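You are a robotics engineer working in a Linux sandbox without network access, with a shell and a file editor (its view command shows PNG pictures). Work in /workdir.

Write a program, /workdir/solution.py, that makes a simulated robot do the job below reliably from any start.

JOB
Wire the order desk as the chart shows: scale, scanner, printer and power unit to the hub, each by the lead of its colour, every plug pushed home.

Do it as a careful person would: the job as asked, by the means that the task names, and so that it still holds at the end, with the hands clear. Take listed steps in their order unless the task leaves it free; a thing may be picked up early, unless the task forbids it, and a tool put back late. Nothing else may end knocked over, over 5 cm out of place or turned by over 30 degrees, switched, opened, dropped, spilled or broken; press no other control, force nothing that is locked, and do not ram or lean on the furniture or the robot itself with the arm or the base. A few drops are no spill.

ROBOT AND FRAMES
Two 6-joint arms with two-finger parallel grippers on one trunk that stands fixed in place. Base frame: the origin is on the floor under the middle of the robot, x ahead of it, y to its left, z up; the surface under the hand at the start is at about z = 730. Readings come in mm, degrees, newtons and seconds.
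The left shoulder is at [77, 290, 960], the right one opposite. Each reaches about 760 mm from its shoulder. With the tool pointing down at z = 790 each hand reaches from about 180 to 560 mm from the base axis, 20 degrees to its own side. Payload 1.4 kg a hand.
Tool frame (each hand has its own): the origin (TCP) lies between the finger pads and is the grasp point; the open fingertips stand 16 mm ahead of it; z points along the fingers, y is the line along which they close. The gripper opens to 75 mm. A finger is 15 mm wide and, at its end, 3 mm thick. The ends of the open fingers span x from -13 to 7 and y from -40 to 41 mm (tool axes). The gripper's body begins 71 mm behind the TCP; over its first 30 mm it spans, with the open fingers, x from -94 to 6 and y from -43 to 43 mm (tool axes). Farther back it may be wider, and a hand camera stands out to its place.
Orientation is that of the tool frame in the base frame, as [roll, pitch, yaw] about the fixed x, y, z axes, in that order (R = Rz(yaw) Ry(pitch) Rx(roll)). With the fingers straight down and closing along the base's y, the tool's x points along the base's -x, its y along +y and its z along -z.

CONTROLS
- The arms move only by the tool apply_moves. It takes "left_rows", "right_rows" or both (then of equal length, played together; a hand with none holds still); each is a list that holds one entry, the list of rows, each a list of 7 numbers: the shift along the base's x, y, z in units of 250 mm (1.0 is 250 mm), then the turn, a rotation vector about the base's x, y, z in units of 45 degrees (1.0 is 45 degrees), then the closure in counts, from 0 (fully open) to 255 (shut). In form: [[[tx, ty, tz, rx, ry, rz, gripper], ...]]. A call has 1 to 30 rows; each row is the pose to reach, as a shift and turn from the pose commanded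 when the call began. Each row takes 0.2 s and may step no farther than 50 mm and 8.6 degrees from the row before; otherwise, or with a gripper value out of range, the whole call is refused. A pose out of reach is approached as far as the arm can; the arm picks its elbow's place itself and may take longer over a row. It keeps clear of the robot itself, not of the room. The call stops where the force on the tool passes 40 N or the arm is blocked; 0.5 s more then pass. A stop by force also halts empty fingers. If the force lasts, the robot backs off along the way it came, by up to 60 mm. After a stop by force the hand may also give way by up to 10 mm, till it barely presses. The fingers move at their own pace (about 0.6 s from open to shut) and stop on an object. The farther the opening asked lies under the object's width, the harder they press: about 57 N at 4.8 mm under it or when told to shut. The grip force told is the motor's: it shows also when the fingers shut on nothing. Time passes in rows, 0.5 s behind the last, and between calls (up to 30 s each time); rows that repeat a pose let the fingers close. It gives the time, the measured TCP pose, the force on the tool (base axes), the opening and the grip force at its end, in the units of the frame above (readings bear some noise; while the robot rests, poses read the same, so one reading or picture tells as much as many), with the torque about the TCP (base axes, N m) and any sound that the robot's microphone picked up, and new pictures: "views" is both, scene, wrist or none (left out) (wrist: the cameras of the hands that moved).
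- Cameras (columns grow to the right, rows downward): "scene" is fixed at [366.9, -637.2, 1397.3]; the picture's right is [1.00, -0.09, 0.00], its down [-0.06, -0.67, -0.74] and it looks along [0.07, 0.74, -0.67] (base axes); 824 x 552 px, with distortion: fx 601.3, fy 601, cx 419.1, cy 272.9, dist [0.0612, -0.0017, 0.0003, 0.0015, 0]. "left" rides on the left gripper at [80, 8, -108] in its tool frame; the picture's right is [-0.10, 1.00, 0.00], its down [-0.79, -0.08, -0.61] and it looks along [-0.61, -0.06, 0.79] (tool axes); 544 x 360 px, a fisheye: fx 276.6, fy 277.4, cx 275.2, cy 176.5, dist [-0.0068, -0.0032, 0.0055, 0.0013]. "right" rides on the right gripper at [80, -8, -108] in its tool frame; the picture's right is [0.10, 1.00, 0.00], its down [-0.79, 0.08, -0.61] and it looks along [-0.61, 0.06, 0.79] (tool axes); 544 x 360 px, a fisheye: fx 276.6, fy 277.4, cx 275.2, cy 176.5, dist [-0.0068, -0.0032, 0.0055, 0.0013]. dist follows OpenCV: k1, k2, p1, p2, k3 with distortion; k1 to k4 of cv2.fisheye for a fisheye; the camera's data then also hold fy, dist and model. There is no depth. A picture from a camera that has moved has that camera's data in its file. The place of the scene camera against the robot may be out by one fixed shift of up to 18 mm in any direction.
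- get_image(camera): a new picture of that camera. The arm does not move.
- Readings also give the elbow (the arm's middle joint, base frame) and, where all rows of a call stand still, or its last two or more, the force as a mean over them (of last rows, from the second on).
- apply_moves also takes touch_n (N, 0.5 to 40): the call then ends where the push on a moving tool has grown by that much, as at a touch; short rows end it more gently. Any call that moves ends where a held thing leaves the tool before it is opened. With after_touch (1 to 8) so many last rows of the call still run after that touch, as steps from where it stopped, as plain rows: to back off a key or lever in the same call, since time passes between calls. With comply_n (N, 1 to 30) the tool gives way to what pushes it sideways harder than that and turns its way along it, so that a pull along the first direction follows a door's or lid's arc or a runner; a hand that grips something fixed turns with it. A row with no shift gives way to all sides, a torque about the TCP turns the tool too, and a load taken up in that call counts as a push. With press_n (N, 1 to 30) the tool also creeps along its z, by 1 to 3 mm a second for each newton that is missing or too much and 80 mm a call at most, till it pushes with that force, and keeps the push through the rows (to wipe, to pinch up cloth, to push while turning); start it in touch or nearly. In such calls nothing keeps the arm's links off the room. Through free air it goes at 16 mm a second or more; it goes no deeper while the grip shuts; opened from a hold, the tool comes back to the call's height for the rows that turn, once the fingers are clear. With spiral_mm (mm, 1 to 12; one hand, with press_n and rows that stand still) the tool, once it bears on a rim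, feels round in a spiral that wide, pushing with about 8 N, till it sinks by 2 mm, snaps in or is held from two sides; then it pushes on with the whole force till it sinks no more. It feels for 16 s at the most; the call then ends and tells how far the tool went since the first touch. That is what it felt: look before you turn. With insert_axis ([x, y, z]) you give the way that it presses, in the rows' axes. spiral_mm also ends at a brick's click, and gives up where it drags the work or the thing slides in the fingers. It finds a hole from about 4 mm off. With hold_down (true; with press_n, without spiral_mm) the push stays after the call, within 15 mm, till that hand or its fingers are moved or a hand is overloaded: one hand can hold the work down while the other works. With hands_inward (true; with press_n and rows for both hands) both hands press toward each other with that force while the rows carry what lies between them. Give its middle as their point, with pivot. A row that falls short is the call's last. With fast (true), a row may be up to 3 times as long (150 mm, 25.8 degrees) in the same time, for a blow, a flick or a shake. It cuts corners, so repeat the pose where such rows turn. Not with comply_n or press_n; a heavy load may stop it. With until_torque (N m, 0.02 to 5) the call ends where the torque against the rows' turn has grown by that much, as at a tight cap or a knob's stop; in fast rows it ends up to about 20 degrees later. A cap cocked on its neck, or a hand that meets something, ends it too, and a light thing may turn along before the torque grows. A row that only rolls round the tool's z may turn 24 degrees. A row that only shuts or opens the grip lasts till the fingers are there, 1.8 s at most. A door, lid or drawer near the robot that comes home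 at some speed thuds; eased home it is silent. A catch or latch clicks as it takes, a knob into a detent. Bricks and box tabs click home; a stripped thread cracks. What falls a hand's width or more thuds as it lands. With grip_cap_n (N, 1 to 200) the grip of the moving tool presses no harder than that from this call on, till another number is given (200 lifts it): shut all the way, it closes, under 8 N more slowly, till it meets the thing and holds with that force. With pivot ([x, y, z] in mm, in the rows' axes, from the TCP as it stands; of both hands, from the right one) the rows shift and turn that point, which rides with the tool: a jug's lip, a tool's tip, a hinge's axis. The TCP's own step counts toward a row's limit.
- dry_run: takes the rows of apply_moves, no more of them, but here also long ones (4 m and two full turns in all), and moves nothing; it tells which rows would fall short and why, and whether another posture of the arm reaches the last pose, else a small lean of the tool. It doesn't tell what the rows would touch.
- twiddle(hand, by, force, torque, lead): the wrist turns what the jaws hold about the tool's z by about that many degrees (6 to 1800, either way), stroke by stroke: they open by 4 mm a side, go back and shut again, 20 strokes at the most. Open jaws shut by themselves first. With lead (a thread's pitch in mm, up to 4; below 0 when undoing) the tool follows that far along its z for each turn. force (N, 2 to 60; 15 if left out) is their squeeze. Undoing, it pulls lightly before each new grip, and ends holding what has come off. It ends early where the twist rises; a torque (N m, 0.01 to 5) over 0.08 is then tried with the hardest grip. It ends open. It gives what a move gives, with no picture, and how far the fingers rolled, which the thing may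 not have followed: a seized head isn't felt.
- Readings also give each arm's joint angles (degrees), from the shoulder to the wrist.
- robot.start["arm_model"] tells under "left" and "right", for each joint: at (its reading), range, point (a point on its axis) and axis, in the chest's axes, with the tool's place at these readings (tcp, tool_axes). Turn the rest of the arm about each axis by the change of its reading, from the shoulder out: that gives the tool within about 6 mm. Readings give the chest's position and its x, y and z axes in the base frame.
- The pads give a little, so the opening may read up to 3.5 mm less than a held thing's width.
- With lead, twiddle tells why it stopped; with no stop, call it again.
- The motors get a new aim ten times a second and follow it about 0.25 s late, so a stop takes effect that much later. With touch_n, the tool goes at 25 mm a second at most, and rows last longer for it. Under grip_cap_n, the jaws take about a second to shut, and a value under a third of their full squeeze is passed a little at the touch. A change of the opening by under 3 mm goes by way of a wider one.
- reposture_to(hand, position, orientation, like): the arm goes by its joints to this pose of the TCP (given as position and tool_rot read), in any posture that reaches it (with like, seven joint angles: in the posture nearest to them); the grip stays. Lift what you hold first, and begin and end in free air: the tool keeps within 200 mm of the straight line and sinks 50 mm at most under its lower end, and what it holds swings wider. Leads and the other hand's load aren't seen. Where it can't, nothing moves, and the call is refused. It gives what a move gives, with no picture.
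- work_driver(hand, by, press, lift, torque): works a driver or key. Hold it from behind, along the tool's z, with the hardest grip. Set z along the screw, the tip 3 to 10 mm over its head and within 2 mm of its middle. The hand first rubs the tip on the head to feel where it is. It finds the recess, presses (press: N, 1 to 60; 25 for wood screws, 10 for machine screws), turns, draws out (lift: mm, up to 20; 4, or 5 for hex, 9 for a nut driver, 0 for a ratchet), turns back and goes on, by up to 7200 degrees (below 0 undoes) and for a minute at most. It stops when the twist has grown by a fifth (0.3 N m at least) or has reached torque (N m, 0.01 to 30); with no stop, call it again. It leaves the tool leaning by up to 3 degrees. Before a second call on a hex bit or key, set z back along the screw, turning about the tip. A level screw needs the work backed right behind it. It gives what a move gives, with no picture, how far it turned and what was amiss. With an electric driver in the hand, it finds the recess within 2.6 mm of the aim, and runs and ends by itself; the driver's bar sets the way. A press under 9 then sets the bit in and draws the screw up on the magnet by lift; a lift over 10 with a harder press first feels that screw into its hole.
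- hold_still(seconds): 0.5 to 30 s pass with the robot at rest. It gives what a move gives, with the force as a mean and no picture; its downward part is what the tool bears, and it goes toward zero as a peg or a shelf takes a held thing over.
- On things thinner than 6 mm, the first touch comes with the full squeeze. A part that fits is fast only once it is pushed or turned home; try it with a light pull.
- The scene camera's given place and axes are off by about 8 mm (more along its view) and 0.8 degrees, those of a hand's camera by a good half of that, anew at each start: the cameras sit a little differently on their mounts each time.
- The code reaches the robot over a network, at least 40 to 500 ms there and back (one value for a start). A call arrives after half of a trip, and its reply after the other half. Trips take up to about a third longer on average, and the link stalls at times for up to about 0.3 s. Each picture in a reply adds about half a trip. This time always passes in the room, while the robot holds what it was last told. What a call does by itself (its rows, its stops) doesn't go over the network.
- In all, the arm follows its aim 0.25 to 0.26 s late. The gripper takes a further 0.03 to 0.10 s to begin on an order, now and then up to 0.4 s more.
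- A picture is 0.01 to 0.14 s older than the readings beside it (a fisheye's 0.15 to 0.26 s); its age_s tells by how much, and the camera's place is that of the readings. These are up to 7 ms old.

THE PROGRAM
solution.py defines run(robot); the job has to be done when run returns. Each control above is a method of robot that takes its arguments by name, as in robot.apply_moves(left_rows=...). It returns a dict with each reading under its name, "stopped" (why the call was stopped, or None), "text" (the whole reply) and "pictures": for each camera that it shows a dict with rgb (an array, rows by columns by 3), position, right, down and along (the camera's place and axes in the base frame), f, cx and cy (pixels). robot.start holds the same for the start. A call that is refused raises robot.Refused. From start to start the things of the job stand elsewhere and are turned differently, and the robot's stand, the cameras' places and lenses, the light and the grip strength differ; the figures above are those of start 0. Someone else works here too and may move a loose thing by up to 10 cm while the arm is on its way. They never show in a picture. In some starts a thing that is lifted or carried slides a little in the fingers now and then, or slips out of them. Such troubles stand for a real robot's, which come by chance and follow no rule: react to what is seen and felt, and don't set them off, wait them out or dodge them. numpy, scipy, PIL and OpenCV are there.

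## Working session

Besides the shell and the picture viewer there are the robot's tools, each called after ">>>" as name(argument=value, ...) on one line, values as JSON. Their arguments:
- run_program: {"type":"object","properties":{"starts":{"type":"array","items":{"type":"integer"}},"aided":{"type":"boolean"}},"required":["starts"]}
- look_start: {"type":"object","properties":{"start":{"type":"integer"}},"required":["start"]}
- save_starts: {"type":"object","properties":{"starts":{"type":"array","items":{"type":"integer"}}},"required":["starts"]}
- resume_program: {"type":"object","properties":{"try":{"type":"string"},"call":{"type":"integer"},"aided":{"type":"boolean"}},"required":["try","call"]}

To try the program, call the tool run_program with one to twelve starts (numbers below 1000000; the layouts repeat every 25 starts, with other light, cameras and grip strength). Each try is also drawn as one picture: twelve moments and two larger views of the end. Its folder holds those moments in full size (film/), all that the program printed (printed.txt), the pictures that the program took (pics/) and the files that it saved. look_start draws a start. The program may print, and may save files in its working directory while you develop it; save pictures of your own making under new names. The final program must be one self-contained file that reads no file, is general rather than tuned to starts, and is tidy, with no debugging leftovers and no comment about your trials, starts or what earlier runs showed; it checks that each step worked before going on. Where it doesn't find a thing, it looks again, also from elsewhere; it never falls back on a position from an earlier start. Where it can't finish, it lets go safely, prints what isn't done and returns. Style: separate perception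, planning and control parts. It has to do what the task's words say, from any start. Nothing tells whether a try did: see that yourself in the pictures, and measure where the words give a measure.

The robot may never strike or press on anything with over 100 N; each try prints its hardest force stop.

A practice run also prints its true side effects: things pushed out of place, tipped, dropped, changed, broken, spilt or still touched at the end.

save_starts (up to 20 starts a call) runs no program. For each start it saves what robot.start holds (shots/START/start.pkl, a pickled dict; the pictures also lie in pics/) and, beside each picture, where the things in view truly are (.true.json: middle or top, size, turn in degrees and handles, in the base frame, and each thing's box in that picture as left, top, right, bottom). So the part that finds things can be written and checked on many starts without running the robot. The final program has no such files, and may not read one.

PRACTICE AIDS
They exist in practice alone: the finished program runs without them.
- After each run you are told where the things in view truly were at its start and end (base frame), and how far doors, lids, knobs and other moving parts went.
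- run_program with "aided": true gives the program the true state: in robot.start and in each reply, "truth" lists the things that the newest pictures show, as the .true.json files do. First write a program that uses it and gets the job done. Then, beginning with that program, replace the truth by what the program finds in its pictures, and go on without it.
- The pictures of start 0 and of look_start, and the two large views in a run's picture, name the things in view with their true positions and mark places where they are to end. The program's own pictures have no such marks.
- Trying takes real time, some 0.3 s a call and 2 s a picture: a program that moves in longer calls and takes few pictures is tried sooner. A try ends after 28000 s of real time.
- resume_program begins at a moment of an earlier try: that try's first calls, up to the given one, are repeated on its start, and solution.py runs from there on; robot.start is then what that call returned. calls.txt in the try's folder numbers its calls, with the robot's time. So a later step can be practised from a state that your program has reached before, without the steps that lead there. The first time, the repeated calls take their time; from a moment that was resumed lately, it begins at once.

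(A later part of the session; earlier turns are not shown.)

```bash
cd /workdir && cat src/a_head.py src/b_print.py src/b_things.py src/b_zarm.py
```

```text
"""Wires the order desk: four leads, eight plugs, each pushed home in the socket of its colour.

The arms' readings are off by degrees, so every fine measure is taken from a hand camera: the print
on the devices' fronts tells where the camera is, and a plug's outline tells where the plug is.
Units are mm and degrees. The file has four parts: models, perception, planning and control.
"""
import base64
import itertools
import zlib
from collections import Counter
from contextlib import suppress
from dataclasses import dataclass, replace
from functools import lru_cache

import cv2
import numpy as np
from scipy import ndimage
from scipy.spatial.transform import Rotation


# ======================================================================================
# Geometry
# ======================================================================================

def turn(vector):
    """Rotation matrix of a rotation vector in degrees."""
    return cv2.Rodrigues(np.radians(np.asarray(vector, float)))[0]


def turn_vector(matrix):
    return np.degrees(cv2.Rodrigues(matrix)[0].ravel())


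def heading(yaw, pitch=0.0, roll=0.0):
    """Axes of a thing whose x points along yaw, raised by pitch."""
    return turn([0, 0, yaw]) @ turn([0, -pitch, 0]) @ turn([roll, 0, 0])


def yaw_of(vector):
    return float(np.degrees(np.arctan2(vector[1], vector[0])))


def wrap(angle):
    return (angle + 180.0) % 360.0 - 180.0


def unit(vector):
    return vector / (np.linalg.norm(vector, axis=-1, keepdims=True) + 1e-12)


class Pose:
    """A rigid frame: its axes R (columns) and its origin p."""

    def __init__(self, R=None, p=(0.0, 0.0, 0.0)):
        self.R = np.eye(3) if R is None else np.asarray(R, float)
        self.p = np.asarray(p, float)

    def __matmul__(self, other):
        return Pose(self.R @ other.R, self.R @ other.p + self.p)

    @property
    def inv(self):
        return Pose(self.R.T, -self.R.T @ self.p)

    def out(self, points):
        """Points of this frame, in the outer one."""
        return np.asarray(points, float) @ self.R.T + self.p

    def into(self, points):
        return (np.asarray(points, float) - self.p) @ self.R

    def shifted(self, by):
        return Pose(self.R, self.p + by)

    def nudged(self, step, about=None):
        """Turned by step[:3] about a point (the origin if none), then shifted by step[3:]."""
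        about = self.p if about is None else about
        R = turn(step[:3])
        return Pose(R @ self.R, about + R @ (self.p - about) + step[3:])

    def step_to(self, other):
        return np.concatenate([turn_vector(other.R @ self.R.T), other.p - self.p])


def between(start, end, most_mm, most_degrees):
    """Poses in even steps from start (left out) to end."""
    step = start.step_to(end)
    count = int(max(1, np.ceil(np.linalg.norm(step[3:]) / most_mm), np.ceil(np.linalg.norm(step[:3]) / most_degrees)))
    return [start.nudged(step * (k + 1) / count) for k in range(count)]


# ======================================================================================
# The print on each front (words, socket mouths, colour strips): a picture with four levels
# of ink, PRINT_GRAIN mm to the pixel, four pixels to the byte, compressed.
# ======================================================================================

PRINT = {
    "hub": """
eNrtmjFv20YUx9+xEQmIQJ0hMWoL1S0ZkiHWVzh5iIcsLmAZSAzUGdxBNiAuHZSisi7fgC0qFWgWD3bRyEC9aJCCWPRHuCyZOUgB6i4ZGEBUIbLv
jrSiNrFhAlFSNPwDguTH44/v3r33aFEHkOqTFlk7+5RZI6sXjcwc9QG2nzCAMsACQDy4hIbr7N+D9dYTRpxwHweWgdiF4Gh4ETsXBkwPQxtIwKDO
oR1Bwr56wSKTFyQt6QEAPT2yjTAcwxI4jPStMPSl+XoJB+7jhyvoa2kNSvHMrIbDTX/HAy1EtiCeshbwfBrKqwnk4LEwYjfWPcMvOQzZnHgZy1fT
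dEIXZ8NuQwVu4VlEuirVg3lGbTJENznU3djv3WIF6l9ZHJyI7WdUfCgjHcMFypEt3TDVFcE59HTfEnIyNdpa00YbkYfH0ncGW6AfCqh7MfsYp9eF
LCc9V7HdaJKUQdcQkJNsF9lGZO+Sril0jyK7ikHUXNKJ/EaHduUHc12ANYzZNYyxvDYZ7Cu2mLAfxuynnTfsDtQohogyh327oEZXlb3+kyLhecU9
KB/H7PoqaJKt2VXF7k/YZzHp1mRMJmycesdkh7y9OMWmga3iAnnElr9mEZv6TLF1HrGDhlo0ynXPeE0quJbtpWn2cQXge/NRk+/RxprWJ2fZ5mNk
UbeQ/TDHJzmovcJ3g5fjPFEUOthxjfDQR1s7V5ywe+tDHFQzmo0f9mjoa8Ev8foshlz5XSkOoWo8j9gwHyi/Tbui2KNS5DemJea3J9lmY8LGHJRs
rfnoV5sebKEnPK4eS9SiRBpDVRu0z6zLkk1HAZuO96AEhr+h2NrpG78baiW0P9lTO495MrDOKtp0ZZ5g8gdQJSMvttKip2ooZNM5iP4YfV2xSThh
d+URMsTqc3herqUR+b2KiSTzm4zWe6wKTsTeQrbMb+vgiC+x6fzG4Zi9yJZDJ2sJptA8ErI6l36LOGeP0Yx12cVpU1aT1RNlvcV2Vy1ew6MFXHkf
2Bs21rJk1ydsbFgYKZcE2JBoo6SddQ6nYdnmYGOIp5iIKkSNrX4aQAFj3QHdLYSBFjclyUaehXHyoDDtN4aU4zXrjIbhsoCoLrGXyT4osNxM8RBy
Xtwdhyo797GTYnIUp9hx7bSBTthb8gwccA2uYxtu4RyvxZn8B8AO9lmMk30N9P2o/5cx5+6vqm6eKZWgFLXNjDzBxopagAeg74EuLr6NyLvAxbeP
VKlSpUqV6mOqFGkm7FakmbCjf5q0D8wuXX6W55jPZWdLe29/G22oxVlnlzKfz74BX7zNjkezS5nPZ/N3GN8TGwcSPiv25Nj7Z2dg8jggZX8A9izX
cpY5+O7amWHNz7JXzbTH/nfuDbO8p83yXpwqVapUqf7vCv+p1JyaU3Nq/uTMqVKlen9fTi8+fCV+TKGeT5BkaD3ePnKevozeDPWjq8ETsa3ox+Fz
tTTNNkUSNOk1e9L7cx2qxGy12SDe3nJJaT4U2Lxtuhm2qIKzzWDehvtMbeq5B78HsM3JEzBG8ndrM0wC1/tg8u986lp23dchq4fCPHR1uZPDGZPg
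jtzQ45ljMMJA59m74TgBG+NoPH+9lhO9ol/ZYPk7TZe+8MyXQyCjo+VxbhAYg2e0D4bvrAi64TsJ2S/xVH6s9XOP+W2Qu206lD0DzaVNj/Jd065R
HPSqgOzHboElYmsDH3RW1fqbP9tV0L05KBfYMR4xXriULdHG7iYHw6UrYm5DUJ6MLRxbZ1ufjZymqJLDYRZuWafjCXszDDYZ/jWH7JWThGxD5IaK
3SoO2uapp9j7YJwYLwSF/GbQpRH7ZG6FJ2K7GGuyi2y5XWaEjrazcLOCUUV2E9lL1AbFpuh0MrbmQY5B/g6yseYckYf253BzAdSGmB/FHFvCw3MR
W9C7JzTBWhJfVl5+hW+RPYA6sjt5uJGVbDe7LEzME37Gdgt3E+UJ1Fs+fFPWxAM4uAcFToudBbihl/aAHGwTYbwca4MtU67L3DKm+OtekqLPYRnv
7hP3KhR8WGTGwdoVuEpaWP87Q2Ak/I30+hnZY7PEaWl/+YmaVZnJfYk4VV0+ho83p1zHV8aOuvtk1+ICi2ypPrr+BhHUJCs=
""",
    "scanner": """
eNrt17FO20AcBvDvLmBLeCgDXWqJzB2KX+HagdlD0qEMLB4IUskahiT3CB4gXTvA0HTIwpAM8b3CPYKHLBVDOxjJRoqvdw4gYYMrdSmV8pcsRf45
d5c7K/cd8IJrs/Xwcbuq3fwCIN/wZjyeYSssqVA5A1XMVWqJ5qKkUVtI2IqRg6wFLynpHO4C9jWHpWWQVtRK4XyRoFpnnYqSFM392Ci5OqnqErtk
pfEue0L3yJVRKt2qztHH1KglHf7EdyMyM2pLVz6hYrQ06vzoVpSmRF3nRpu3k7isdkKztmBavfOD0mRFcGN7gSbXOmCkNFliJEInhiu1Rmb8lTVy
JByjc9PRozoeX2CLwQpJiADoYF3r+v9r06/TTt1rTjhlzysF+PNqAWHNoAD/b7W+5fpR1f+i+tn4w0yua10vpl6pR/VrrS9P13X/v9peXQTYeLjl
4/UqjXdVWFxOiBMQ1tGPeSojIjebAIkmCVFKx8gYgjWkgMWFWlKlTDCkmZXY2cfUJG4htXKbR+99fWtpNIGv0+AUwxQiplJIm+tIqMPlYKU6ZOpz
QJRimFA5jG0+BRpxoSQDPLOTzPoYTKk8vmrw/oNCXBZKkj2cfqay02vw6PzMTjaLyOmq0Ct68NjpLg2DdxYf/kzsfFJEXdJNjNo3XdZzPoTB1j4f
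tP1GLlYx2cpMy04ueM8a8cAasZ7u9+bwLmLPm0ZvheyRMQ/Id6M0to0Shr7LETTPXHmELg+g29AqiTmt0Bhze0GmJ4x8PYKndXin02Im9xNy+2mh
98eLQM9LoJ8YtFtU6gNCEZ31GuXhDtDagcW24TBvkhEfb+/X17osLblZ3I1/9879BgPJ2RI=
""",
    "power": """
eNrt1j1OwzAUB/C/g5IgeciEhGBoB+bmCuYGDGSBgRmWnqDUR+hAb1AGsrAwFKR+HCFwgg5hgIkhSClDjR1Qa9dGTJWg6pviXxzn2fl4Bv5IkIse
SAfBYZqmfK7Bx5CFE0RPQohsrnH3LFP6mIy6bK6XCHKpNJNHi2HvQUpbC6BvqZcDA6e2tiydfGlka2jp97iRnYMcoTY2tC/z9QrUuK4YIii8Ek1T
m93TjMySIQzdF4KhLaamktsXYE90gHN92X21fgk2sTbhH7n0+sSBHiPc1m2gbusBsGtrveq+HDIDfxXqvps7M/cs3DN2r84PK7mJfxaRMOJto7/r
OsWO/Rk3GBmVwB1IT6uQIx6KGVBC1t/FH0NwmrcZBpC1WqumPGAxkxU2zLRxZdWG1Bh0rL+ASuVJVtP/PZRXBTriMTOVyMxo1oCpcv8g79Va0pir
TUffUAbVi7wXppKq/TCBkW9Ytdv6JNDM6fOx2mbpkwjElL7eqGv0dEl6RRK1ffBX/BA/AcZRUqs=
""",
    "printer": """
eNrt2L9O20AcB/DvXZvccEMYwgCIsrZIhCdodUxdM8QM7RtQqWHo0j/A9Q3cIWLtkAV3yEIlUwnCI5g38BCqKlVbBg8GFP96tqGtZA843eC+Upwo
0ucu/t2dFf0Am7I4QJs5aNacWUfdWDHSPJZENDAvXYEFLJbDnAU3Z5chi8WB49SeD3pVfmRkWGg+8UmVklA8FUsOp2NHhvWrs+5aLI4+nYP/rKDY
ZOkkFgNKwH9UYvLUF0feHnhSiYmxL0bpvVVj7MKvXkk2QRJPxbZ9OQ1r+fLgmaeqVTLBUnZw3IolgYxFetaq7ZJmdrodc8g79lFnY2OTpkFZziyz
zDLL/ofZ2Njc4n8J1zmzzLK7xWzubGqdtHlyldk2mJN3UBicWqfWXlczpX2aYaIeAXPsC7lglLiSEi3Ua8hdoskqUTCkb0UmLgbBS6DFiSKkF3kx
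PJN6G3JMlOwQnZi3IpOuCA17wEcsBj9nhw23Hkm9o2RQnzR33BpLVFcXmWbtLWCRBTgEj7AlNXyp3x6LwIyzau4iRqPYnV0wI12xLfAQLanwTug3
oThGxhBBFlnaWnv8D1sxzDcsypmCuTaOC4wnLlZydpD/SJdHUn32czb21iYouTd0E5WxUT0tyXpsKhlK9WolZ0Tv6bKs8cZeBBkbD0PwXxRKIi3V
5tLTjPU21ojisgXnYc48BT7eUNLtKsPk7nVJJiIq3Sf9hykL0xFG6YosKKk3731PWct8GbOS2eaAvtlci9zNJjZPNSUCoTfZ5R9mFrRk3djHdE/+
ZZqHQu+DrhbAzPWkyOr9urvca8/nbJSNsy8NGwYp++p9MNfiAtQ8Ty17fj4b6wPzGnspW802F9Gpj4WS1v96D7NO5z5UytpmHIUmwwzmFTqY2+i1
O6i7t/yZ8xvnOpY+
""",
    "scale": """
eNrt2b1u01AUB/D/dUks1UMZqERTqJ+g8RNALwydGQgS7cDShSLoytLEvIEZ6FCWDGmluIIuGVDVxDyCF5gzpJVIJWAwkpPWPhynsCDRuupFFHpP
pMi5cn459+NcyzGg438M4fv3+b2CZd9vysK984sGUSphkqwRkVuLlIjksejO8YGsxSrEA+rBorAUUBM7bRWiXEkwQSGmE2DnrQIxhZXA7ndhxRBD
NaKZwlmPYB3B+LQtFfQaYynm7sZZqkbviatiHDnNqjjKRLNeUiV2RDsTrXrJUyOK4d3PmThTL9WVjGNiHG59GYnNZSWimYxlFWgmKAdpS4VoHZm0
Ru85x1p/O1ZSMxEv7lrIYiCLAwXiIXXtr3C6ViIIoq9k73GdLuzISngZieG5i0YQDeCEsCIzNrjLwUgsVE6Jk3bmyYpEgeV7/OLdvDBqdOiU+HrW
zP8Jse+fGFta1KIWtahFLf5VcTw7ra5StLMrZqRFLV4MUf0K13uPFrV44cRLead5rjt2HTouUkycsxi0qEUtalGHjssSV35tmJSnnvL7KHU8gzxB
vWWKpjDFLds9EfRwC0so+k1ANFGSmM0v2hTZh7HVTwNq1GQVMIeJSSkCtLmKB4BFXhCdSXTbNdl55C6JWAQui1Y4Zb+sCZIsZp231/a+vTuTKKtt
lFf4uy1B70ciHFwxyN09FgtiP1zFbKHYd3OLu7AXQxaN/TDrdQ9lYOwg/CHC2HRnUV5efB3mFF903mFifuihNfah+4xnIvW4i+bHLouv7vMZ5hqL
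M42ZYl6RBizK6Qgt82P0LJv9wVPu+/4ei6P/YGbmWbR7N0VecSBZBM9syzqMMxHVNz9/aPTE+7kxEm/kFl2s8mDy2LXsYZYdN70FVg5YtLNxNHpG
+BRONJtXdCRuo/qQ2ciRVc5xXNqP3HIHnfaxaDWMjV2Um4+N/KLTj+3NGNEqnGDNtfaq5jBt8/HGYr/BGfuVHV7h0+sLOUWusCKFReqi8RzjK+Qa
xFW4t4TSdrrg84iWfM8Jcd144If5V3kBqHAHr/LS4eWyII93Cm4tZE9r70BkH4vrnuINatxXLRZ9qXoXvaYvJH8yvgNGwuBZ
""",
}


# ======================================================================================
# Models of the things
# ======================================================================================

DESK_Z = 730.0
SOCKET_HEIGHT = 40.0
STRIP_HEIGHT = 22.5
PRINT_GRAIN = 0.5
PRINT_TOP, PRINT_BOTTOM = 66.0, 4.0


class Front:
    """A device's front, in the frame of the body that it belongs to (y to the left, z up).

    Hub, scanner and power unit are screwed down in one line and make up one body, the bank.
    `rows` are the lines of print (first, last, height) besides the sockets' own words and strips.
    """

    def __init__(self, name, body, left, right, sockets, rows):
        self.name, self.body, self.left, self.right, self.sockets = name, body, left, right, sockets
        self.pale = body != "bank"
        packed = np.frombuffer(zlib.decompress(base64.b64decode(PRINT[name])), np.uint8)
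        levels = np.stack([packed >> shift & 3 for shift in (6, 4, 2, 0)], 1)
        self.ink = levels.reshape(-1, round((left - right) / PRINT_GRAIN)).astype(np.float32) / 3
        self.outline = np.array([(u, v) for u in np.linspace(left, right, 5) for v in (PRINT_BOTTOM, PRINT_TOP)])
        patches = []
        for middle in sockets.values():
            patches += [(middle + side, STRIP_HEIGHT, 7, 6.5) for side in (-14, 14)]
            patches += [(middle + side, 58.5, 7, 6.5) for side in (-13, -4.5, 4.5, 13)]
            patches += [(middle, SOCKET_HEIGHT, 10, 8)]
        for first, last, height in rows:
            patches += [(u, height, 7, 6.5) for u in np.linspace(first, last, int(abs(last - first) / 9) + 2)]
        self.patches = np.array(patches, float)


FRONTS = {front.name: front for front in (
    Front("hub", "bank", 92, -92, {"red": 69.0, "yellow": 23.0, "blue": -23.0, "white": -69.0}, [(45, -45, 10.5)]),
    Front("scanner", "bank", 171, 111, {"red": 141.0}, [(163, 119, 10.5)]),
    Front("power", "bank", -119, -163, {"white": -141.0}, [(-134, -148, 10.5)]),
    Front("printer", "printer", 22, -88, {"blue": 0.0}, [(-10, -77, 10.5)]),
    Front("scale", "scale", 142, -22, {"yellow": 0.0}, [(102, 25, 11), (136, 72, 30), (136, 72, 54)]),
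)}
BODIES = {"bank": FRONTS["hub"], "printer": FRONTS["printer"], "scale": FRONTS["scale"]}


def box(low, high):
    return np.array([(x, y, z) for x in (low[0], high[0]) for y in (low[1], high[1]) for z in (low[2], high[2])], float)


# The devices as boxes (lowest and highest corner) in the frame of their body.
BOXES = {
    "bank": [((0, -95, 0), (135, 95, 68)), ((0, 111, 0), (90, 171, 68)), ((0, -164, 0), (90, -118, 68)),
             ((-1, 112, 138), (68, 171, 188)), ((45, 128, 68), (80, 154, 150))],
    "printer": [((0, -157, 0), (150, 23, 85)), ((15, -157, 85), (150, 23, 128))],
    "scale": [((0, -28, 0), (190, 152, 75))],
}


class Shape:
    """A kind of plug. Its frame lies in the shoulder of its body; x points along the metal tip.

    `sunk` is how far the shoulder is past a socket's rim when the plug is home.
    """

    BOOT = 10.0

    def __init__(self, length, width, height, tip, sunk=0.0, round_body=False):
        self.length, self.width, self.height = length, width, height
        self.tip, self.sunk = tip, sunk
        angles = np.radians(np.arange(0, 360, 15) + 7.5)
        circle = np.stack([np.cos(angles), np.sin(angles)], 1)
        bevel = 1.0
        corner = np.array([width, height]) / 2 - bevel
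        rim = circle * (width / 2 - bevel) if round_body else np.sign(circle) * corner
        self.body = np.vstack([self._ring(x, rim + circle * bevel * grow) for x, grow in
                               ((0, 0.3), (-0.3, 0.75), (-bevel, 1), (bevel - length, 1), (0.3 - length, 0.75), (-length, 0.3))])
        self.boot = np.vstack([self._ring(-length, circle * 4.0), self._ring(-length - self.BOOT, circle * 3.0)])
        self.tail = np.vstack([self._ring(-length - self.BOOT - x, circle * 2.3) for x in (0, 8)])

    @staticmethod
    def _ring(x, points):
        return np.column_stack([np.full(len(points), float(x)), points])


USB_A = Shape(27.0, 16.2, 9.2, 10)
USB_C = Shape(26.7, 13.3, 8.3, 7, 0.6)
JACK = Shape(28.3, 11.55, 11.55, 14, 0.9, round_body=True)
BARREL = Shape(28.5, 11.9, 11.9, 10, 1.2, round_body=True)
NETWORK = Shape(27.0, 14.25, 11.1, 14, 0.3)

# A piece of bare lead, as the fingers make room for it.
PIECE = Shape(20.0, 10.0, 4.6, 0)

# The chart: for each lead, its two sockets from left to right, with the plug that each takes.
WIRING = {
    "red": (("scanner", JACK), ("hub", USB_A)),
    "white": (("hub", BARREL), ("power", BARREL)),
    "yellow": (("scale", USB_C), ("hub", USB_A)),
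    "blue": (("hub", NETWORK), ("printer", NETWORK)),
}


@dataclass(frozen=True)
class Port:
    device: str
    colour: str
    shape: Shape

    def __str__(self):
        return f"the {self.colour} lead's plug in the {self.device}"


PORTS = [Port(device, colour, shape) for colour, ends in WIRING.items() for device, shape in ends]
MATE = {port: other for port in PORTS for other in PORTS if other.colour == port.colour and other != port}
ENDS = {colour: [port for port in PORTS if port.colour == colour] for colour in WIRING}
ORDER = ("yellow", "red", "blue", "white")
SCALE_PORT = Port("scale", "yellow", USB_C)

# A lead's length between its boots, and its bends at rest: at both boots and at eleven even places between them.
LEAD_LENGTH = {"red": 266.0, "white": 266.0, "yellow": 360.0, "blue": 360.0}
SHORT_BENDS = np.radians([1, -10, 3, 19, 26, 33, 36, 33, 26, 19, 3, -10, 1])
LONG_BENDS = np.radians([1, -7, 26, 29, 22, 14, 10, 14, 22, 29, 26, -7, 1])
REST_BENDS = {"red": SHORT_BENDS, "white": SHORT_BENDS, "yellow": LONG_BENDS, "blue": LONG_BENDS}
LEAD_RADIUS = 2.3

# A socket's mouth stands out of its front by so much, and a plug that is home rests against it.
RIM = 0.8

# A finger's corners in the tool frame, y counted outward from its pad.
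FINGER = np.array([(6, 0, 16), (6, 2.4, 16), (-4.5, 0, 16), (-4.5, 2.4, 16), (6, 7.5, -10), (6, 0, -10),
                   (6, 24.5, -49), (6, 25.5, -68), (6, 0, -68), (-45, 0, -40), (-45, 20, -60), (-18, 0, -3)], float)
FINGER_PIECES = ((0, 1, 2, 3, 4, 5, 11), (4, 5, 6, 7, 8, 9, 10, 11))


@lru_cache(64)
def hand_points(gap):
    """Points on the edges of the fingers, of the gripper's plate and of the camera, in the tool frame."""
    half = gap / 2
    edges = [[(6, half + 25, -66), (6, half + 7, -10), (6, half + 2.4, 16), (-5, half + 2.4, 16), (-40, half + 14, -22),
              (-60, half + 22, -36), (-96, 36, -48), (-96, 0, -48)],
             [(-96, 0, -70), (-96, 42, -70), (3, 42, -70), (3, 42, -83), (-96, 42, -83), (-96, 0, -100)],
             [(75, 22, -100), (105, 22, -112), (90, 22, -138)], [(105, 22, -112), (105, 0, -112)]]
    points = np.vstack([np.linspace(a, b, int(np.linalg.norm(np.subtract(a, b)) / 8) + 2)
                        for edge in edges for a, b in zip(edge, edge[1:])])
    return np.vstack([points, points * [1, -1, 1]])


class Linkage:
    """An arm's kinematics, and its joints as springs with friction. Poses are as read."""

    JOINTS = [0, 1, 3, 4, 5, 6]
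    STIFFNESS = np.radians([80.0, 80.0, 80.0, 10.0, 10.0, 10.0]) * 1000
    DEAD_BAND = np.array([0.18, 0.43, 0.30, 0.33, 0.24, 0.24])
    WRIST_RADIUS = 30.0

    def __init__(self, start, side):
        model, chest = start["arm_model"][side], np.array(start["chest position"])
        self.at = np.array(model["at"])[self.JOINTS]
        self.range = np.array(model["range"], float)[self.JOINTS]
        self.points = np.array(model["point"])[self.JOINTS] + chest
        self.axes = unit(np.array(model["axis"], float)[self.JOINTS])
        self.rest = Pose(Rotation.from_matrix(np.array(model["tool_axes"]).T).as_matrix(), model["tcp"] + chest)

    def chain(self, angles):
        """The tool's pose, and each joint's axis and point, at these angles."""
        R, p, axes, points = np.eye(3), np.zeros(3), [], []
        for axis, point, angle in zip(self.axes, self.points, angles - self.at):
            axes.append(R @ axis)
            points.append(R @ point + p)
            R = R @ turn(axis * angle)
            p = points[-1] - R @ point
        return Pose(R, p) @ self.rest, np.array(axes), np.array(points)

    def pose(self, angles):
        return self.chain(angles)[0]

    def solve(self, pose, angles):
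        """Joint angles for a pose, starting from near ones."""
        for _ in range(30):
            tool, axes, points = self.chain(angles)
            jacobian = np.vstack([axes.T, np.radians(np.cross(axes, tool.p - points)).T])
            step = np.linalg.solve(jacobian.T @ jacobian + 1e-4 * np.eye(6), jacobian.T @ tool.step_to(pose))
            angles = angles + step * min(1.0, 25 / (np.abs(step).max() + 1e-9))
            if np.abs(step).max() < 0.002:
                break
        return angles

    def wrist_points(self, angles):
        """Middles of the balls that hold the wrist's motors."""
        tool, axes, points = self.chain(angles)
        return np.vstack([np.linspace(tool.out([-44, 0, -115]), points[3], 6), points[4] + np.outer([-10, 15], axes[4])])

    def wind_up(self, angles, force, point):
        """How far the joints' aims must lead their angles for the tool to exert a force at a point."""
        _, axes, points = self.chain(angles)
        return np.cross(axes, point - points) @ force / self.STIFFNESS
```

```bash
cd /workdir && cat src/i_plan.py
```

```text
# ======================================================================================
# Planning
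# ======================================================================================

FINGERS_DOWN = np.diag([-1.0, 1.0, -1.0])
FINGER_ROOM = 12.0
TRAVEL_Z = DESK_Z + 80.0
MOVE_COST = 2.5

# Grips as (tilt, back): those with which a plug can go into a socket, and steeper ones to move it about.
PLUGGING_GRIPS = ((42, 23), (46, 25), (50, 27))
MOVING_GRIPS = ((-10, 6), (5, 9), (20, 14), (35, 19))

# Where a plug cannot be taken in line, the hand comes askew by one of these, and the fingers turn it as they shut.
SKEWS = (0, -15, 15, -25, 25)

# Where the hand may wait before it comes down to a plug, as (back, up), the best first.
HOVERS = ((6, 38), (20, 36), (-8, 38), (10, 26), (30, 28))


@dataclass(frozen=True)
class Station:
    """A place to look from, by how far it lies to the left of the hub's middle and back from its front."""
    side: str
    left: float
    back: float = 150.0
    tilt: float = 18.0
    yaw: float = 0.0

    def may_show(self, port):
        return self.left > -100 if port.colour in ("red", "yellow") else self.left < 100


STATIONS = (Station("left", 110), Station("left", 300), Station("right", -70), Station("right", -260))
OTHER_STATIONS = (Station("left", 200, 175, 10, 20), Station("right", -170, 175, 10, -15), Station("left", 20, 175, 10),
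                  Station("right", 30, 175, 10, -10), Station("left", 390, 175, 10), Station("right", -350, 175, 10),
                  Station("left", 260, 130, 25, 20), Station("right", -120, 130, 5, 20), Station("left", 160, 130, 5, -20))


def facing(point, yaw, tilt):
    """Tool pose with the fingers swung forward from straight down by `tilt`, the camera behind them."""
    return Pose(heading(yaw, tilt) @ FINGERS_DOWN, point)


def meets_stand(tool, margin=4.0):
    """Whether the hand's camera would come too near the front edge of the robot's own stand."""
    x, _, z = tool.out([80, 0, -108]) - margin
    return x < (194 if z < 874 else 146)


def grip_on(shape, tilt, back):
    """The tool's pose in a plug's frame: `back` behind its shoulder, the fingertips level with its underside."""
    lowest = 6 * np.sin(np.radians(tilt)) + 16 * np.cos(np.radians(tilt))
    return facing([-back, 0, lowest - shape.height / 2 - 0.4], 0, tilt)


def level(plug, skew=0.0):
    """The pose that a plug would have lying flat on the desk where it is, turned by `skew`."""
    return lying(plug.shape, plug.middle, yaw_of(plug.pose.R[:, 0]) + skew)


@dataclass(eq=False)
class Step:
    """One hand takes a plug and plugs it in ("plug"), lays it down at a spot ("move"), pulls it out of its socket
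    to lay it down ("unplug") or pushes it home again ("press"); or it draws a piece of the bare lead to a spot ("draw")."""
    kind: str
    port: Port
    plug: Plug
    side: str
    grip: Pose
    cost: float
    skew: float = 0.0
    spot: Pose = None

    def grasp(self, plug):
        return level(plug, self.skew) @ self.grip


def taking(plug, grip, skew=0.0):
    """The low points of a lying plug and of the hand that comes down round it and shuts."""
    shape = plug.shape
    axis = [(x, 0, 1.5 - shape.height / 2) for x in np.arange(-shape.length, 1, 4)]
    fingers = [grip.out(hand_points(gap)) for gap in (shape.width, shape.width + FINGER_ROOM)]
    points = level(plug, skew).out(np.vstack([axis, *fingers]))
    return points[points[:, 2] < DESK_Z + SOCKET_HEIGHT + 10]


def askew(plug):
    """A cost for a plug that does not point toward the devices."""
    return (yaw_of(plug.pose.R[:, 0]) / 55) ** 2


def dragging(lead, port):
    """A cost for plugging in the far end of an outer lead first, which drags its other plug in among those at the hub."""
    return 1.8 * (FRONTS[port.device].body != "bank" and len(lead.loose_ports) == 2)


def is_coiled(lead):
    """Whether a lead crosses itself or its plugs lie so close that it soon may."""
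    first, second = np.array_split(lead.points, 2)
    return len(crossings(first[:-2], second)) > 0 or np.linalg.norm(np.subtract(*(plug.middle for plug in lead.ends.values()))) < 40


class Planner:
    """Finds out where the hands can go, and by which ways."""

    def __init__(self, desk, linkages):
        self.desk, self.linkages = desk, linkages

    def station(self, left, back, tilt, yaw=0.0):
        bank = self.desk.pose("bank")
        return Station("left" if bank.p[1] / 2 + left > 0 else "right", left, back, tilt, yaw)

    def station_over(self, point):
        """A station from which the camera looks steeply down on a point of the desk."""
        ahead, left, _ = self.desk.pose("bank").into(point)
        return self.station(80 * round(left / 80), max(150, 50 * round((10 - ahead) / 50)), 0)

    def station_behind(self, port):
        """A station from which the camera looks along a port's plug."""
        socket = self.desk.pose("bank").inv @ self.desk.socket(port)
        ahead, left, _ = 10 * np.round(socket.out([-150, 0, 0]) / 10)
        return self.station(left, -ahead, 18, 5 * round(yaw_of(socket.R[:, 0]) / 5))

    def room(self, tool, gap):
        return self.desk.clearance(tool.out(hand_points(gap)))

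    def room_along(self, start, end, gap):
        return min(self.room(pose, gap) for pose in between(start, end, 10, 10))

    def strain(self, side, tool, margin=2.0):
        """From 0 for a pose that an arm takes with ease to 1 at a joint's end; infinite where it cannot."""
        linkage = self.linkages[side]
        if meets_stand(tool, 2 * margin):
            return np.inf
        angles = linkage.solve(tool, linkage.at)
        spare = np.minimum(angles - linkage.range[:, 0], linkage.range[:, 1] - angles).min()
        if (spare < 2 + 2 * margin or np.abs(linkage.pose(angles).step_to(tool)).max() > 0.5
                or self.desk.clearance(linkage.wrist_points(angles)) < Linkage.WRIST_RADIUS + 1.5 * margin):
            return np.inf
        return max(0.0, 1 - spare / 35)

    def over(self, grasp, gap):
        """Where the hand waits and looks before it comes down to a grasp."""
        ahead = np.array([grasp.R[1, 1], -grasp.R[0, 1], 0])
        poses = [grasp.shifted([0, 0, up] - back * ahead) for back, up in HOVERS]
        if self.room_along(grasp, poses[0], gap) > 8 and not meets_stand(poses[0]):
            return poses[0]
        return max(poses, key=lambda pose: min(self.room_along(grasp, pose, gap), 8) - 20 * meets_stand(pose))

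    def can_take(self, side, grasp, shape, margin=2.0):
        gap = shape.width + FINGER_ROOM
        if self.room(grasp, gap) < margin or np.isinf(self.strain(side, grasp, margin)):
            return False
        over = self.over(grasp, gap)
        return self.room_along(grasp, over, gap) > margin and np.isfinite(self.strain(side, over, margin))

    def route(self, start, goal, gap, carried=0.0):
        """Waypoints to a goal: up, across clear of the devices and of the plugs in them, and down."""
        points = np.vstack([hand_points(gap), goal.into(goal.p + [carried, 0, -11])])
        routes = []
        for z, back in itertools.product((TRAVEL_Z, TRAVEL_Z + 55), range(0, 160, 10)):
            ends = [Pose(pose.R, [min(pose.p[0], max(start.p[0], goal.p[0]) - back), pose.p[1], max(pose.p[2], z)])
                    for pose in (start, goal)]
            across = [ends[0]] + between(*ends, 15, 10)
            lack = max(0.0, 16 - min(self.desk.clearance(pose.out(points)) for pose in across))
            routes.append((lack + 4 * any(map(meets_stand, across)), ends))
            if not routes[-1][0]:
                break
        ends = min(routes, key=lambda entry: entry[0])[1]
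        rise = Pose(start.R, [start.p[0] - min(start.p[0] - ends[0].p[0], 25), *ends[0].p[1:]])
        return [rise, *ends, goal] if self.room(rise, gap) > 8 else [*ends, goal]

    def room_at(self, port, grip):
        """How near the hand comes to a device while the plug goes in."""
        socket = self.desk.socket(port)
        return min(self.room(socket @ Pose(None, [-back, 0, 0]) @ grip, port.shape.width + 4) for back in (0, port.shape.tip + 8))

    def grips_for(self, port):
        """Grips with which a plug can go home, each with a cost for how near the hand comes to a device."""
        grips = [(grip_on(port.shape, tilt, back), 0.05 * (tilt - 42)) for tilt, back in PLUGGING_GRIPS]
        grips = [(grip, cost + max(0.0, 4 - self.room_at(port, grip))) for grip, cost in grips]
        least = min(cost for _, cost in grips)
        return [(grip, cost - least) for grip, cost in grips if cost < least + 1.5]

    def is_cramped(self, port, room):
        return not any(self.room_at(port, grip) > room and np.isfinite(self.side_cost(side, port, grip))
                       for grip, _ in self.grips_for(port) for side in self.linkages)

    def before(self, port, grip):
        """Where the hand waits and looks before it goes to a socket."""
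        socket, gap = self.desk.socket(port), port.shape.width + FINGER_ROOM
        poses = [socket @ Pose(None, [-40 - port.shape.tip, aside, 22]) @ grip for aside in (0, 12, -12, 24, -24)]
        return max(poses, key=lambda pose: min(self.room(pose, gap), 10))

    def side_cost(self, side, port, grip):
        """A cost for working at a socket with this hand."""
        socket = self.desk.socket(port)
        across = (self.desk.pose("bank").p[1] / 2 - socket.p[1]) * (1 if side == "left" else -1)
        return max(0.0, across) / 60 + 2 * self.strain(side, socket @ grip)

    def socket_steps(self, kind, port, cost):
        grip = min(self.grips_for(port), key=lambda entry: entry[1])[0]
        return [Step(kind, port, seated_plug(self.desk, port), side, grip, cost + self.side_cost(side, port, grip))
                for side in self.linkages]

    def ways_to_take(self, port, plug, grips, skews=SKEWS):
        """The steps in which a hand gets at a lying thing with one of some grips, given as (kind, grip, cost)."""
        for skew in skews:
            steps = [Step(kind, port, plug, side, grip, cost + abs(skew) / 15, skew)
                     for kind, grip, cost in grips for side in self.linkages]
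            steps = [step for step in steps if self.can_take(step.side, step.grasp(plug), plug.shape)]
            for step in steps:
                grasp = step.grasp(plug)
                squeeze = 1.5 * plug.doubt + 2 - self.room(grasp, plug.shape.width + FINGER_ROOM)
                step.cost += 2 * self.strain(step.side, grasp) + max(0.0, squeeze) / 5
            if steps:
                return steps
        return []


def moving_grips(kind, shape, best_tilt):
    return [(kind, grip_on(shape, tilt, back), MOVE_COST + abs(tilt - best_tilt) / 40) for tilt, back in MOVING_GRIPS]


def rank(lead):
    return ORDER.index(lead.colour)


def with_lead(leads, lead):
    return tuple(lead if other.colour == lead.colour else other for other in leads)


class Outlook:
    """Chooses the next step by looking ahead over all orders of plugging in, for one in which no lead hinders another.

    A state of the desk is a tuple of leads. `history` lists the steps that were tried before.
    """

    HOPELESS = 16.0
    TROUBLED = 3.0

    def __init__(self, planner, history):
        self.planner, self.desk, self.history = planner, planner.desk, history
        self.closed = {}
        for name in ("plugged", "ways", "clash", "snag", "troubles", "hindrance", "rest"):
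            setattr(self, name, lru_cache(None)(getattr(self, name)))

    def work(self, leads):
        return [(lead, port) for lead in leads for port in lead.loose_ports if self.desk.knows(port)]

    def due(self, leads):
        """The work that keeps to the order: no connection is made before those that are listed ahead of it."""
        work = self.work(leads)
        return [(lead, port) for lead, port in work
                if len(lead.loose_ports) == 2 or all(rank(lead) <= rank(other) for other, _ in work)]

    def plugged(self, lead, port):
        after = with_plug_at(lead, port, self.desk.socket(port))
        return after if after.loose_ports else self.closed.setdefault(lead.colour, after)

    def staleness(self, step):
        """A cost for doing again what was done before, above all with the same hand and at the same place."""
        same_place = sum(np.linalg.norm(old.plug.middle - step.plug.middle) < 20 for old in self.history if old.port == step.port)
        return 2.0 * same_place + sum(1.5 * (step.kind != "plug") + 0.7 * (old.side == step.side)
                                      for old in self.history if (old.kind, old.port) == (step.kind, step.port))

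    def ways(self, lead, port):
        """The steps in which a hand gets at a port's loose plug, with their costs apart from any lead in the way."""
        plug = lead.ends[port]
        grips = [("plug", grip, cost) for grip, cost in self.planner.grips_for(port)] + moving_grips("move", plug.shape, 30)
        steps = self.planner.ways_to_take(port, plug, grips)
        for step in steps:
            step.cost += askew(plug) + 4 * max(0.0, 0.8 - plug.score) + self.staleness(step)
            if step.kind == "plug":
                step.cost += self.planner.side_cost(step.side, port, step.grip) + dragging(lead, port)
        return steps

    def clash(self, plug, grip, skew, other):
        if other.colour == plug.colour:
            return clash(other, taking(plug, grip, skew), spared=plug.middle)
        return clash(other, taking(plug, grip, skew), plug.doubt)

    def snag(self, lead, port, other):
        return 0.0 if other is lead else snag(lead, lead.ends[port], self.desk.socket(port), other)

    def troubles(self, lead, port, other):
        """For each of the ways to take a plug, a cost for another lead being in the way, or its own."""
        clashes = [self.clash(step.plug, step.grip, step.skew, other) for step in self.ways(lead, port)]
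        return np.array(clashes) + self.snag(lead, port, other)

    def cost(self, leads, lead, port):
        """The cost of getting a plug home by the best way; after a move it has yet to be taken again."""
        costs = [step.cost + 3.5 * (step.kind == "move") for step in self.ways(lead, port)]
        if costs:
            cost = min(costs + sum(self.troubles(lead, port, other) for other in leads))
        else:
            cost = self.HOPELESS + sum(self.hindrance(lead, port, other) for other in leads)
        return min(cost, self.HOPELESS + (cost - self.HOPELESS) / 3)

    def rest(self, leads):
        """The least cost of all that is left to do, and the ports that are troublesome in that order."""
        plans = []
        for lead, port in self.due(leads):
            cost = self.cost(leads, lead, port)
            later, troubled = self.rest(with_lead(leads, self.plugged(lead, port)))
            plans.append((cost + later, troubled + [port] * int(cost > self.TROUBLED)))
        return min(plans, key=lambda plan: plan[0], default=(0.0, []))

    def hindrance(self, lead, port, other):
        """A quick guess at `troubles`, by the usual grip alone."""
        return self.clash(lead.ends[port], grip_on(port.shape, *PLUGGING_GRIPS[0]), 0, other) + self.snag(lead, port, other)

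    def done(self, lead):
        """A lead as it will lie with its plugs in."""
        for _, port in self.work([lead]):
            lead = self.plugged(lead, port)
        return lead

    def may_hinder(self, lead, port, other):
        """Whether a lead is in the way of a plug, as it lies or once one of its own plugs is in."""
        later = [self.plugged(other, end) for _, end in self.work([other]) if other is not lead]
        return any(self.hindrance(lead, port, state) > 2 for state in [other] + later)

    def glance(self, leads, changed):
        """A quick guess at how well a lead that was moved will lie among the others."""
        leads = with_lead(leads, changed)
        others = [(lead, port) for lead, port in self.work(leads) if lead is not changed]
        states = [(1.0, lead) for lead in leads]
        states += [(0.3, self.plugged(lead, port)) for lead, port in others if rank(lead) > rank(changed)]
        states += [(1 / len(changed.loose_ports), self.done(lead)) for lead in dict(others) if rank(lead) < rank(changed)]
        cost = sum(self.hindrance(lead, port, changed) for lead, port in others)
        for _, port in self.work([changed]):
            plug = changed.ends[port]
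            grasp = level(plug) @ grip_on(port.shape, *PLUGGING_GRIPS[0])
            cost += (askew(plug) + 4 * meets_stand(grasp, 12) + 3 * max(0.0, 0.8 - plug.score)
                     + np.clip(17 - self.planner.room(grasp, port.shape.width + FINGER_ROOM), 0, 27) / 4
                     + sum(weight * self.hindrance(changed, port, state) for weight, state in states))
        return cost

    def judged(self, leads, options, count=3):
        """The few that look best of some (step with a spot, its lead afterward), with all that they leave to do."""
        options = [(replace(step, cost=step.cost + 6 * is_coiled(after)), after)
                   for step, after in options if not is_taut(after, step.spot.p)]
        options.sort(key=lambda option: option[0].cost + self.glance(leads, option[1]))
        reached = ((step, after) for step, after in options if self.planner.can_take(step.side, step.spot @ step.grip, step.plug.shape))
        return [(step, self.rest(with_lead(leads, after))[0]) for step, after in itertools.islice(reached, count)]

    def ending_at(self, leads, lead, step, spot, cost):
        """A step with a spot to go to, and with the cost of the other leads on the way there."""
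        points = taking(replace(step.plug, pose=spot), step.grip)
        cost += sum(snag(lead, step.plug, spot, other) + clash(other, points, 3.0) for other in leads if other is not lead)
        return replace(step, spot=spot, cost=step.cost + cost)

    def layings(self, leads, lead, step):
        """Good spots for a plug that a step takes, in line with its port: before it, or on the way there."""
        socket, options = self.desk.socket(step.port), []
        now = socket.into(step.plug.middle)
        for back, aside in itertools.product((50, 70, 90, 110, 130), np.arange(min(now[1], 0) - 80, max(now[1], 0) + 90, 20)):
            spot = lying(step.port.shape, socket.out([-back, aside, 0]), yaw_of(socket.R[:, 0]))
            cost = (abs(aside) + abs(aside - now[1])) / 250 + abs(back - 80) / 100
            options.append((self.ending_at(leads, lead, step, spot, cost), with_plug_at(lead, step.port, spot)))
        return self.judged(leads, options)

    def spot_for(self, leads, step):
        """The best spot for a plug that has been lifted, or None. `leads` are by colour, as they lay before."""
        layings = self.layings(tuple(leads.values()), leads[step.port.colour], step)
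        return min(layings, key=lambda option: option[0].cost + option[1])[0].spot if layings else None

    def cheapest(self, leads, steps):
        """Of some steps that take a lying thing, a list of the best one, with the cost of the leads in its way."""
        steps = [(step, sum(self.clash(step.plug, step.grip, step.skew, other) for other in leads)) for step in steps]
        steps = [replace(step, cost=step.cost + cost) for step, cost in steps if cost < 12]
        return sorted(steps, key=lambda step: step.cost)[:1]

    def drawings(self, leads, lead, port):
        """Good ways to shift a lead, and the port's plug with it, by a piece of it."""
        options = []
        for link, pieces in pieces_of(lead, port).items():
            ways = [way for piece in pieces for way in self.planner.ways_to_take(port, piece, moving_grips("draw", PIECE, 8), [0])]
            for step, yaw, far in itertools.product(self.cheapest(leads, ways), range(0, 360, 45), (45, 90)):
                spot = step.plug.pose.shifted(far * heading(yaw)[:, 0])
                cost = 2.5 + far / 100 + self.staleness(step)
                options.append((self.ending_at(leads, lead, step, spot, cost), with_piece_at(lead, link, step.plug, spot)))
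        return self.judged(leads, options)

    def remedies(self, leads, lead, port):
        """The steps that put one end of a lead elsewhere, each with the cost of all that it leaves to do."""
        if port in self.desk.seated:
            step = min(self.planner.socket_steps("unplug", port, MOVE_COST + 4.5), key=lambda step: step.cost)
            steps = [replace(step, cost=step.cost + self.staleness(step))]
        else:
            steps = self.cheapest(leads, [way for way in self.ways(lead, port) if way.kind == "move"])
        return [option for step in steps for option in self.layings(leads, lead, step)] + self.drawings(leads, lead, port)

    def pluggings(self, leads):
        """The steps that plug in what is due, each with its cost and that of all that it leaves to do."""
        options = []
        for lead, port in self.due(leads):
            later = self.rest(with_lead(leads, self.plugged(lead, port)))[0]
            snags = sum(self.snag(lead, port, other) for other in leads)
            for step in self.cheapest(leads, [way for way in self.ways(lead, port) if way.kind == "plug"]):
                options.append((step.cost + snags + later, step))
        return [option for option in options if np.isfinite(option[0])]

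    def preparations(self, leads):
        """Likewise the steps that make way for the plugs which are, or will be, hard to get at."""
        plain, troubled = self.rest(leads)
        hindered = [(lead, port) for lead, port in self.work(leads) if port in troubled]
        tangled = [lead for lead, _ in hindered]
        tangled += [cause for lead, port in hindered for cause in leads if self.may_hinder(lead, port, cause)]
        ends = dict.fromkeys(hindered + [(lead, end) for lead in tangled for end in filter(self.desk.knows, lead.ends)])
        return [(step.cost + later + 8 * (later > plain - 1) + 0.7 * (port not in troubled), step)
                for lead, port in ends for step, later in self.remedies(leads, lead, port)]

    def next_step(self, leads):
        """The most promising step, or None. Of the preparations that pay, the risky ones are put off."""
        pluggings, preparations = self.pluggings(leads), self.preparations(leads)
        note_options(*self.rest(leads), pluggings + preparations)
        least = min((cost for cost, _ in pluggings), default=np.inf)
        paying = [(cost + 1.5 * max(0.0, step.cost - 5), step) for cost, step in preparations if cost < least]
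        return min(paying or pluggings, key=lambda option: option[0], default=(0, None))[1]


class Search:
    """Where across a socket's mouth the way in may be, after the places that were tried in vain."""

    def __init__(self):
        line = np.arange(-6, 6.01, 0.2)
        self.places = np.stack(np.meshgrid(line, line, indexing="ij"), -1)
        distance = np.linalg.norm(self.places / [0.9, 1.1], axis=-1)
        self.belief = np.exp(-0.5 * distance ** 2) + 0.03 * np.exp(-0.5 * (distance / 2.2) ** 2)

    def _catch(self, place):
        return 0.85 / (1 + (np.linalg.norm(self.places - place, axis=-1) / 1.1) ** 6)

    def best(self):
        return self.places[np.unravel_index(np.argmax(cv2.GaussianBlur(self.belief, (0, 0), 3.5)), self.belief.shape)]

    def promise(self, place):
        """The chance at a place, against that at the best one."""
        return (self.belief * self._catch(place)).sum() / (self.belief * self._catch(self.best())).sum()

    def rule_out(self, place):
        self.belief *= 1 - self._catch(place)
```

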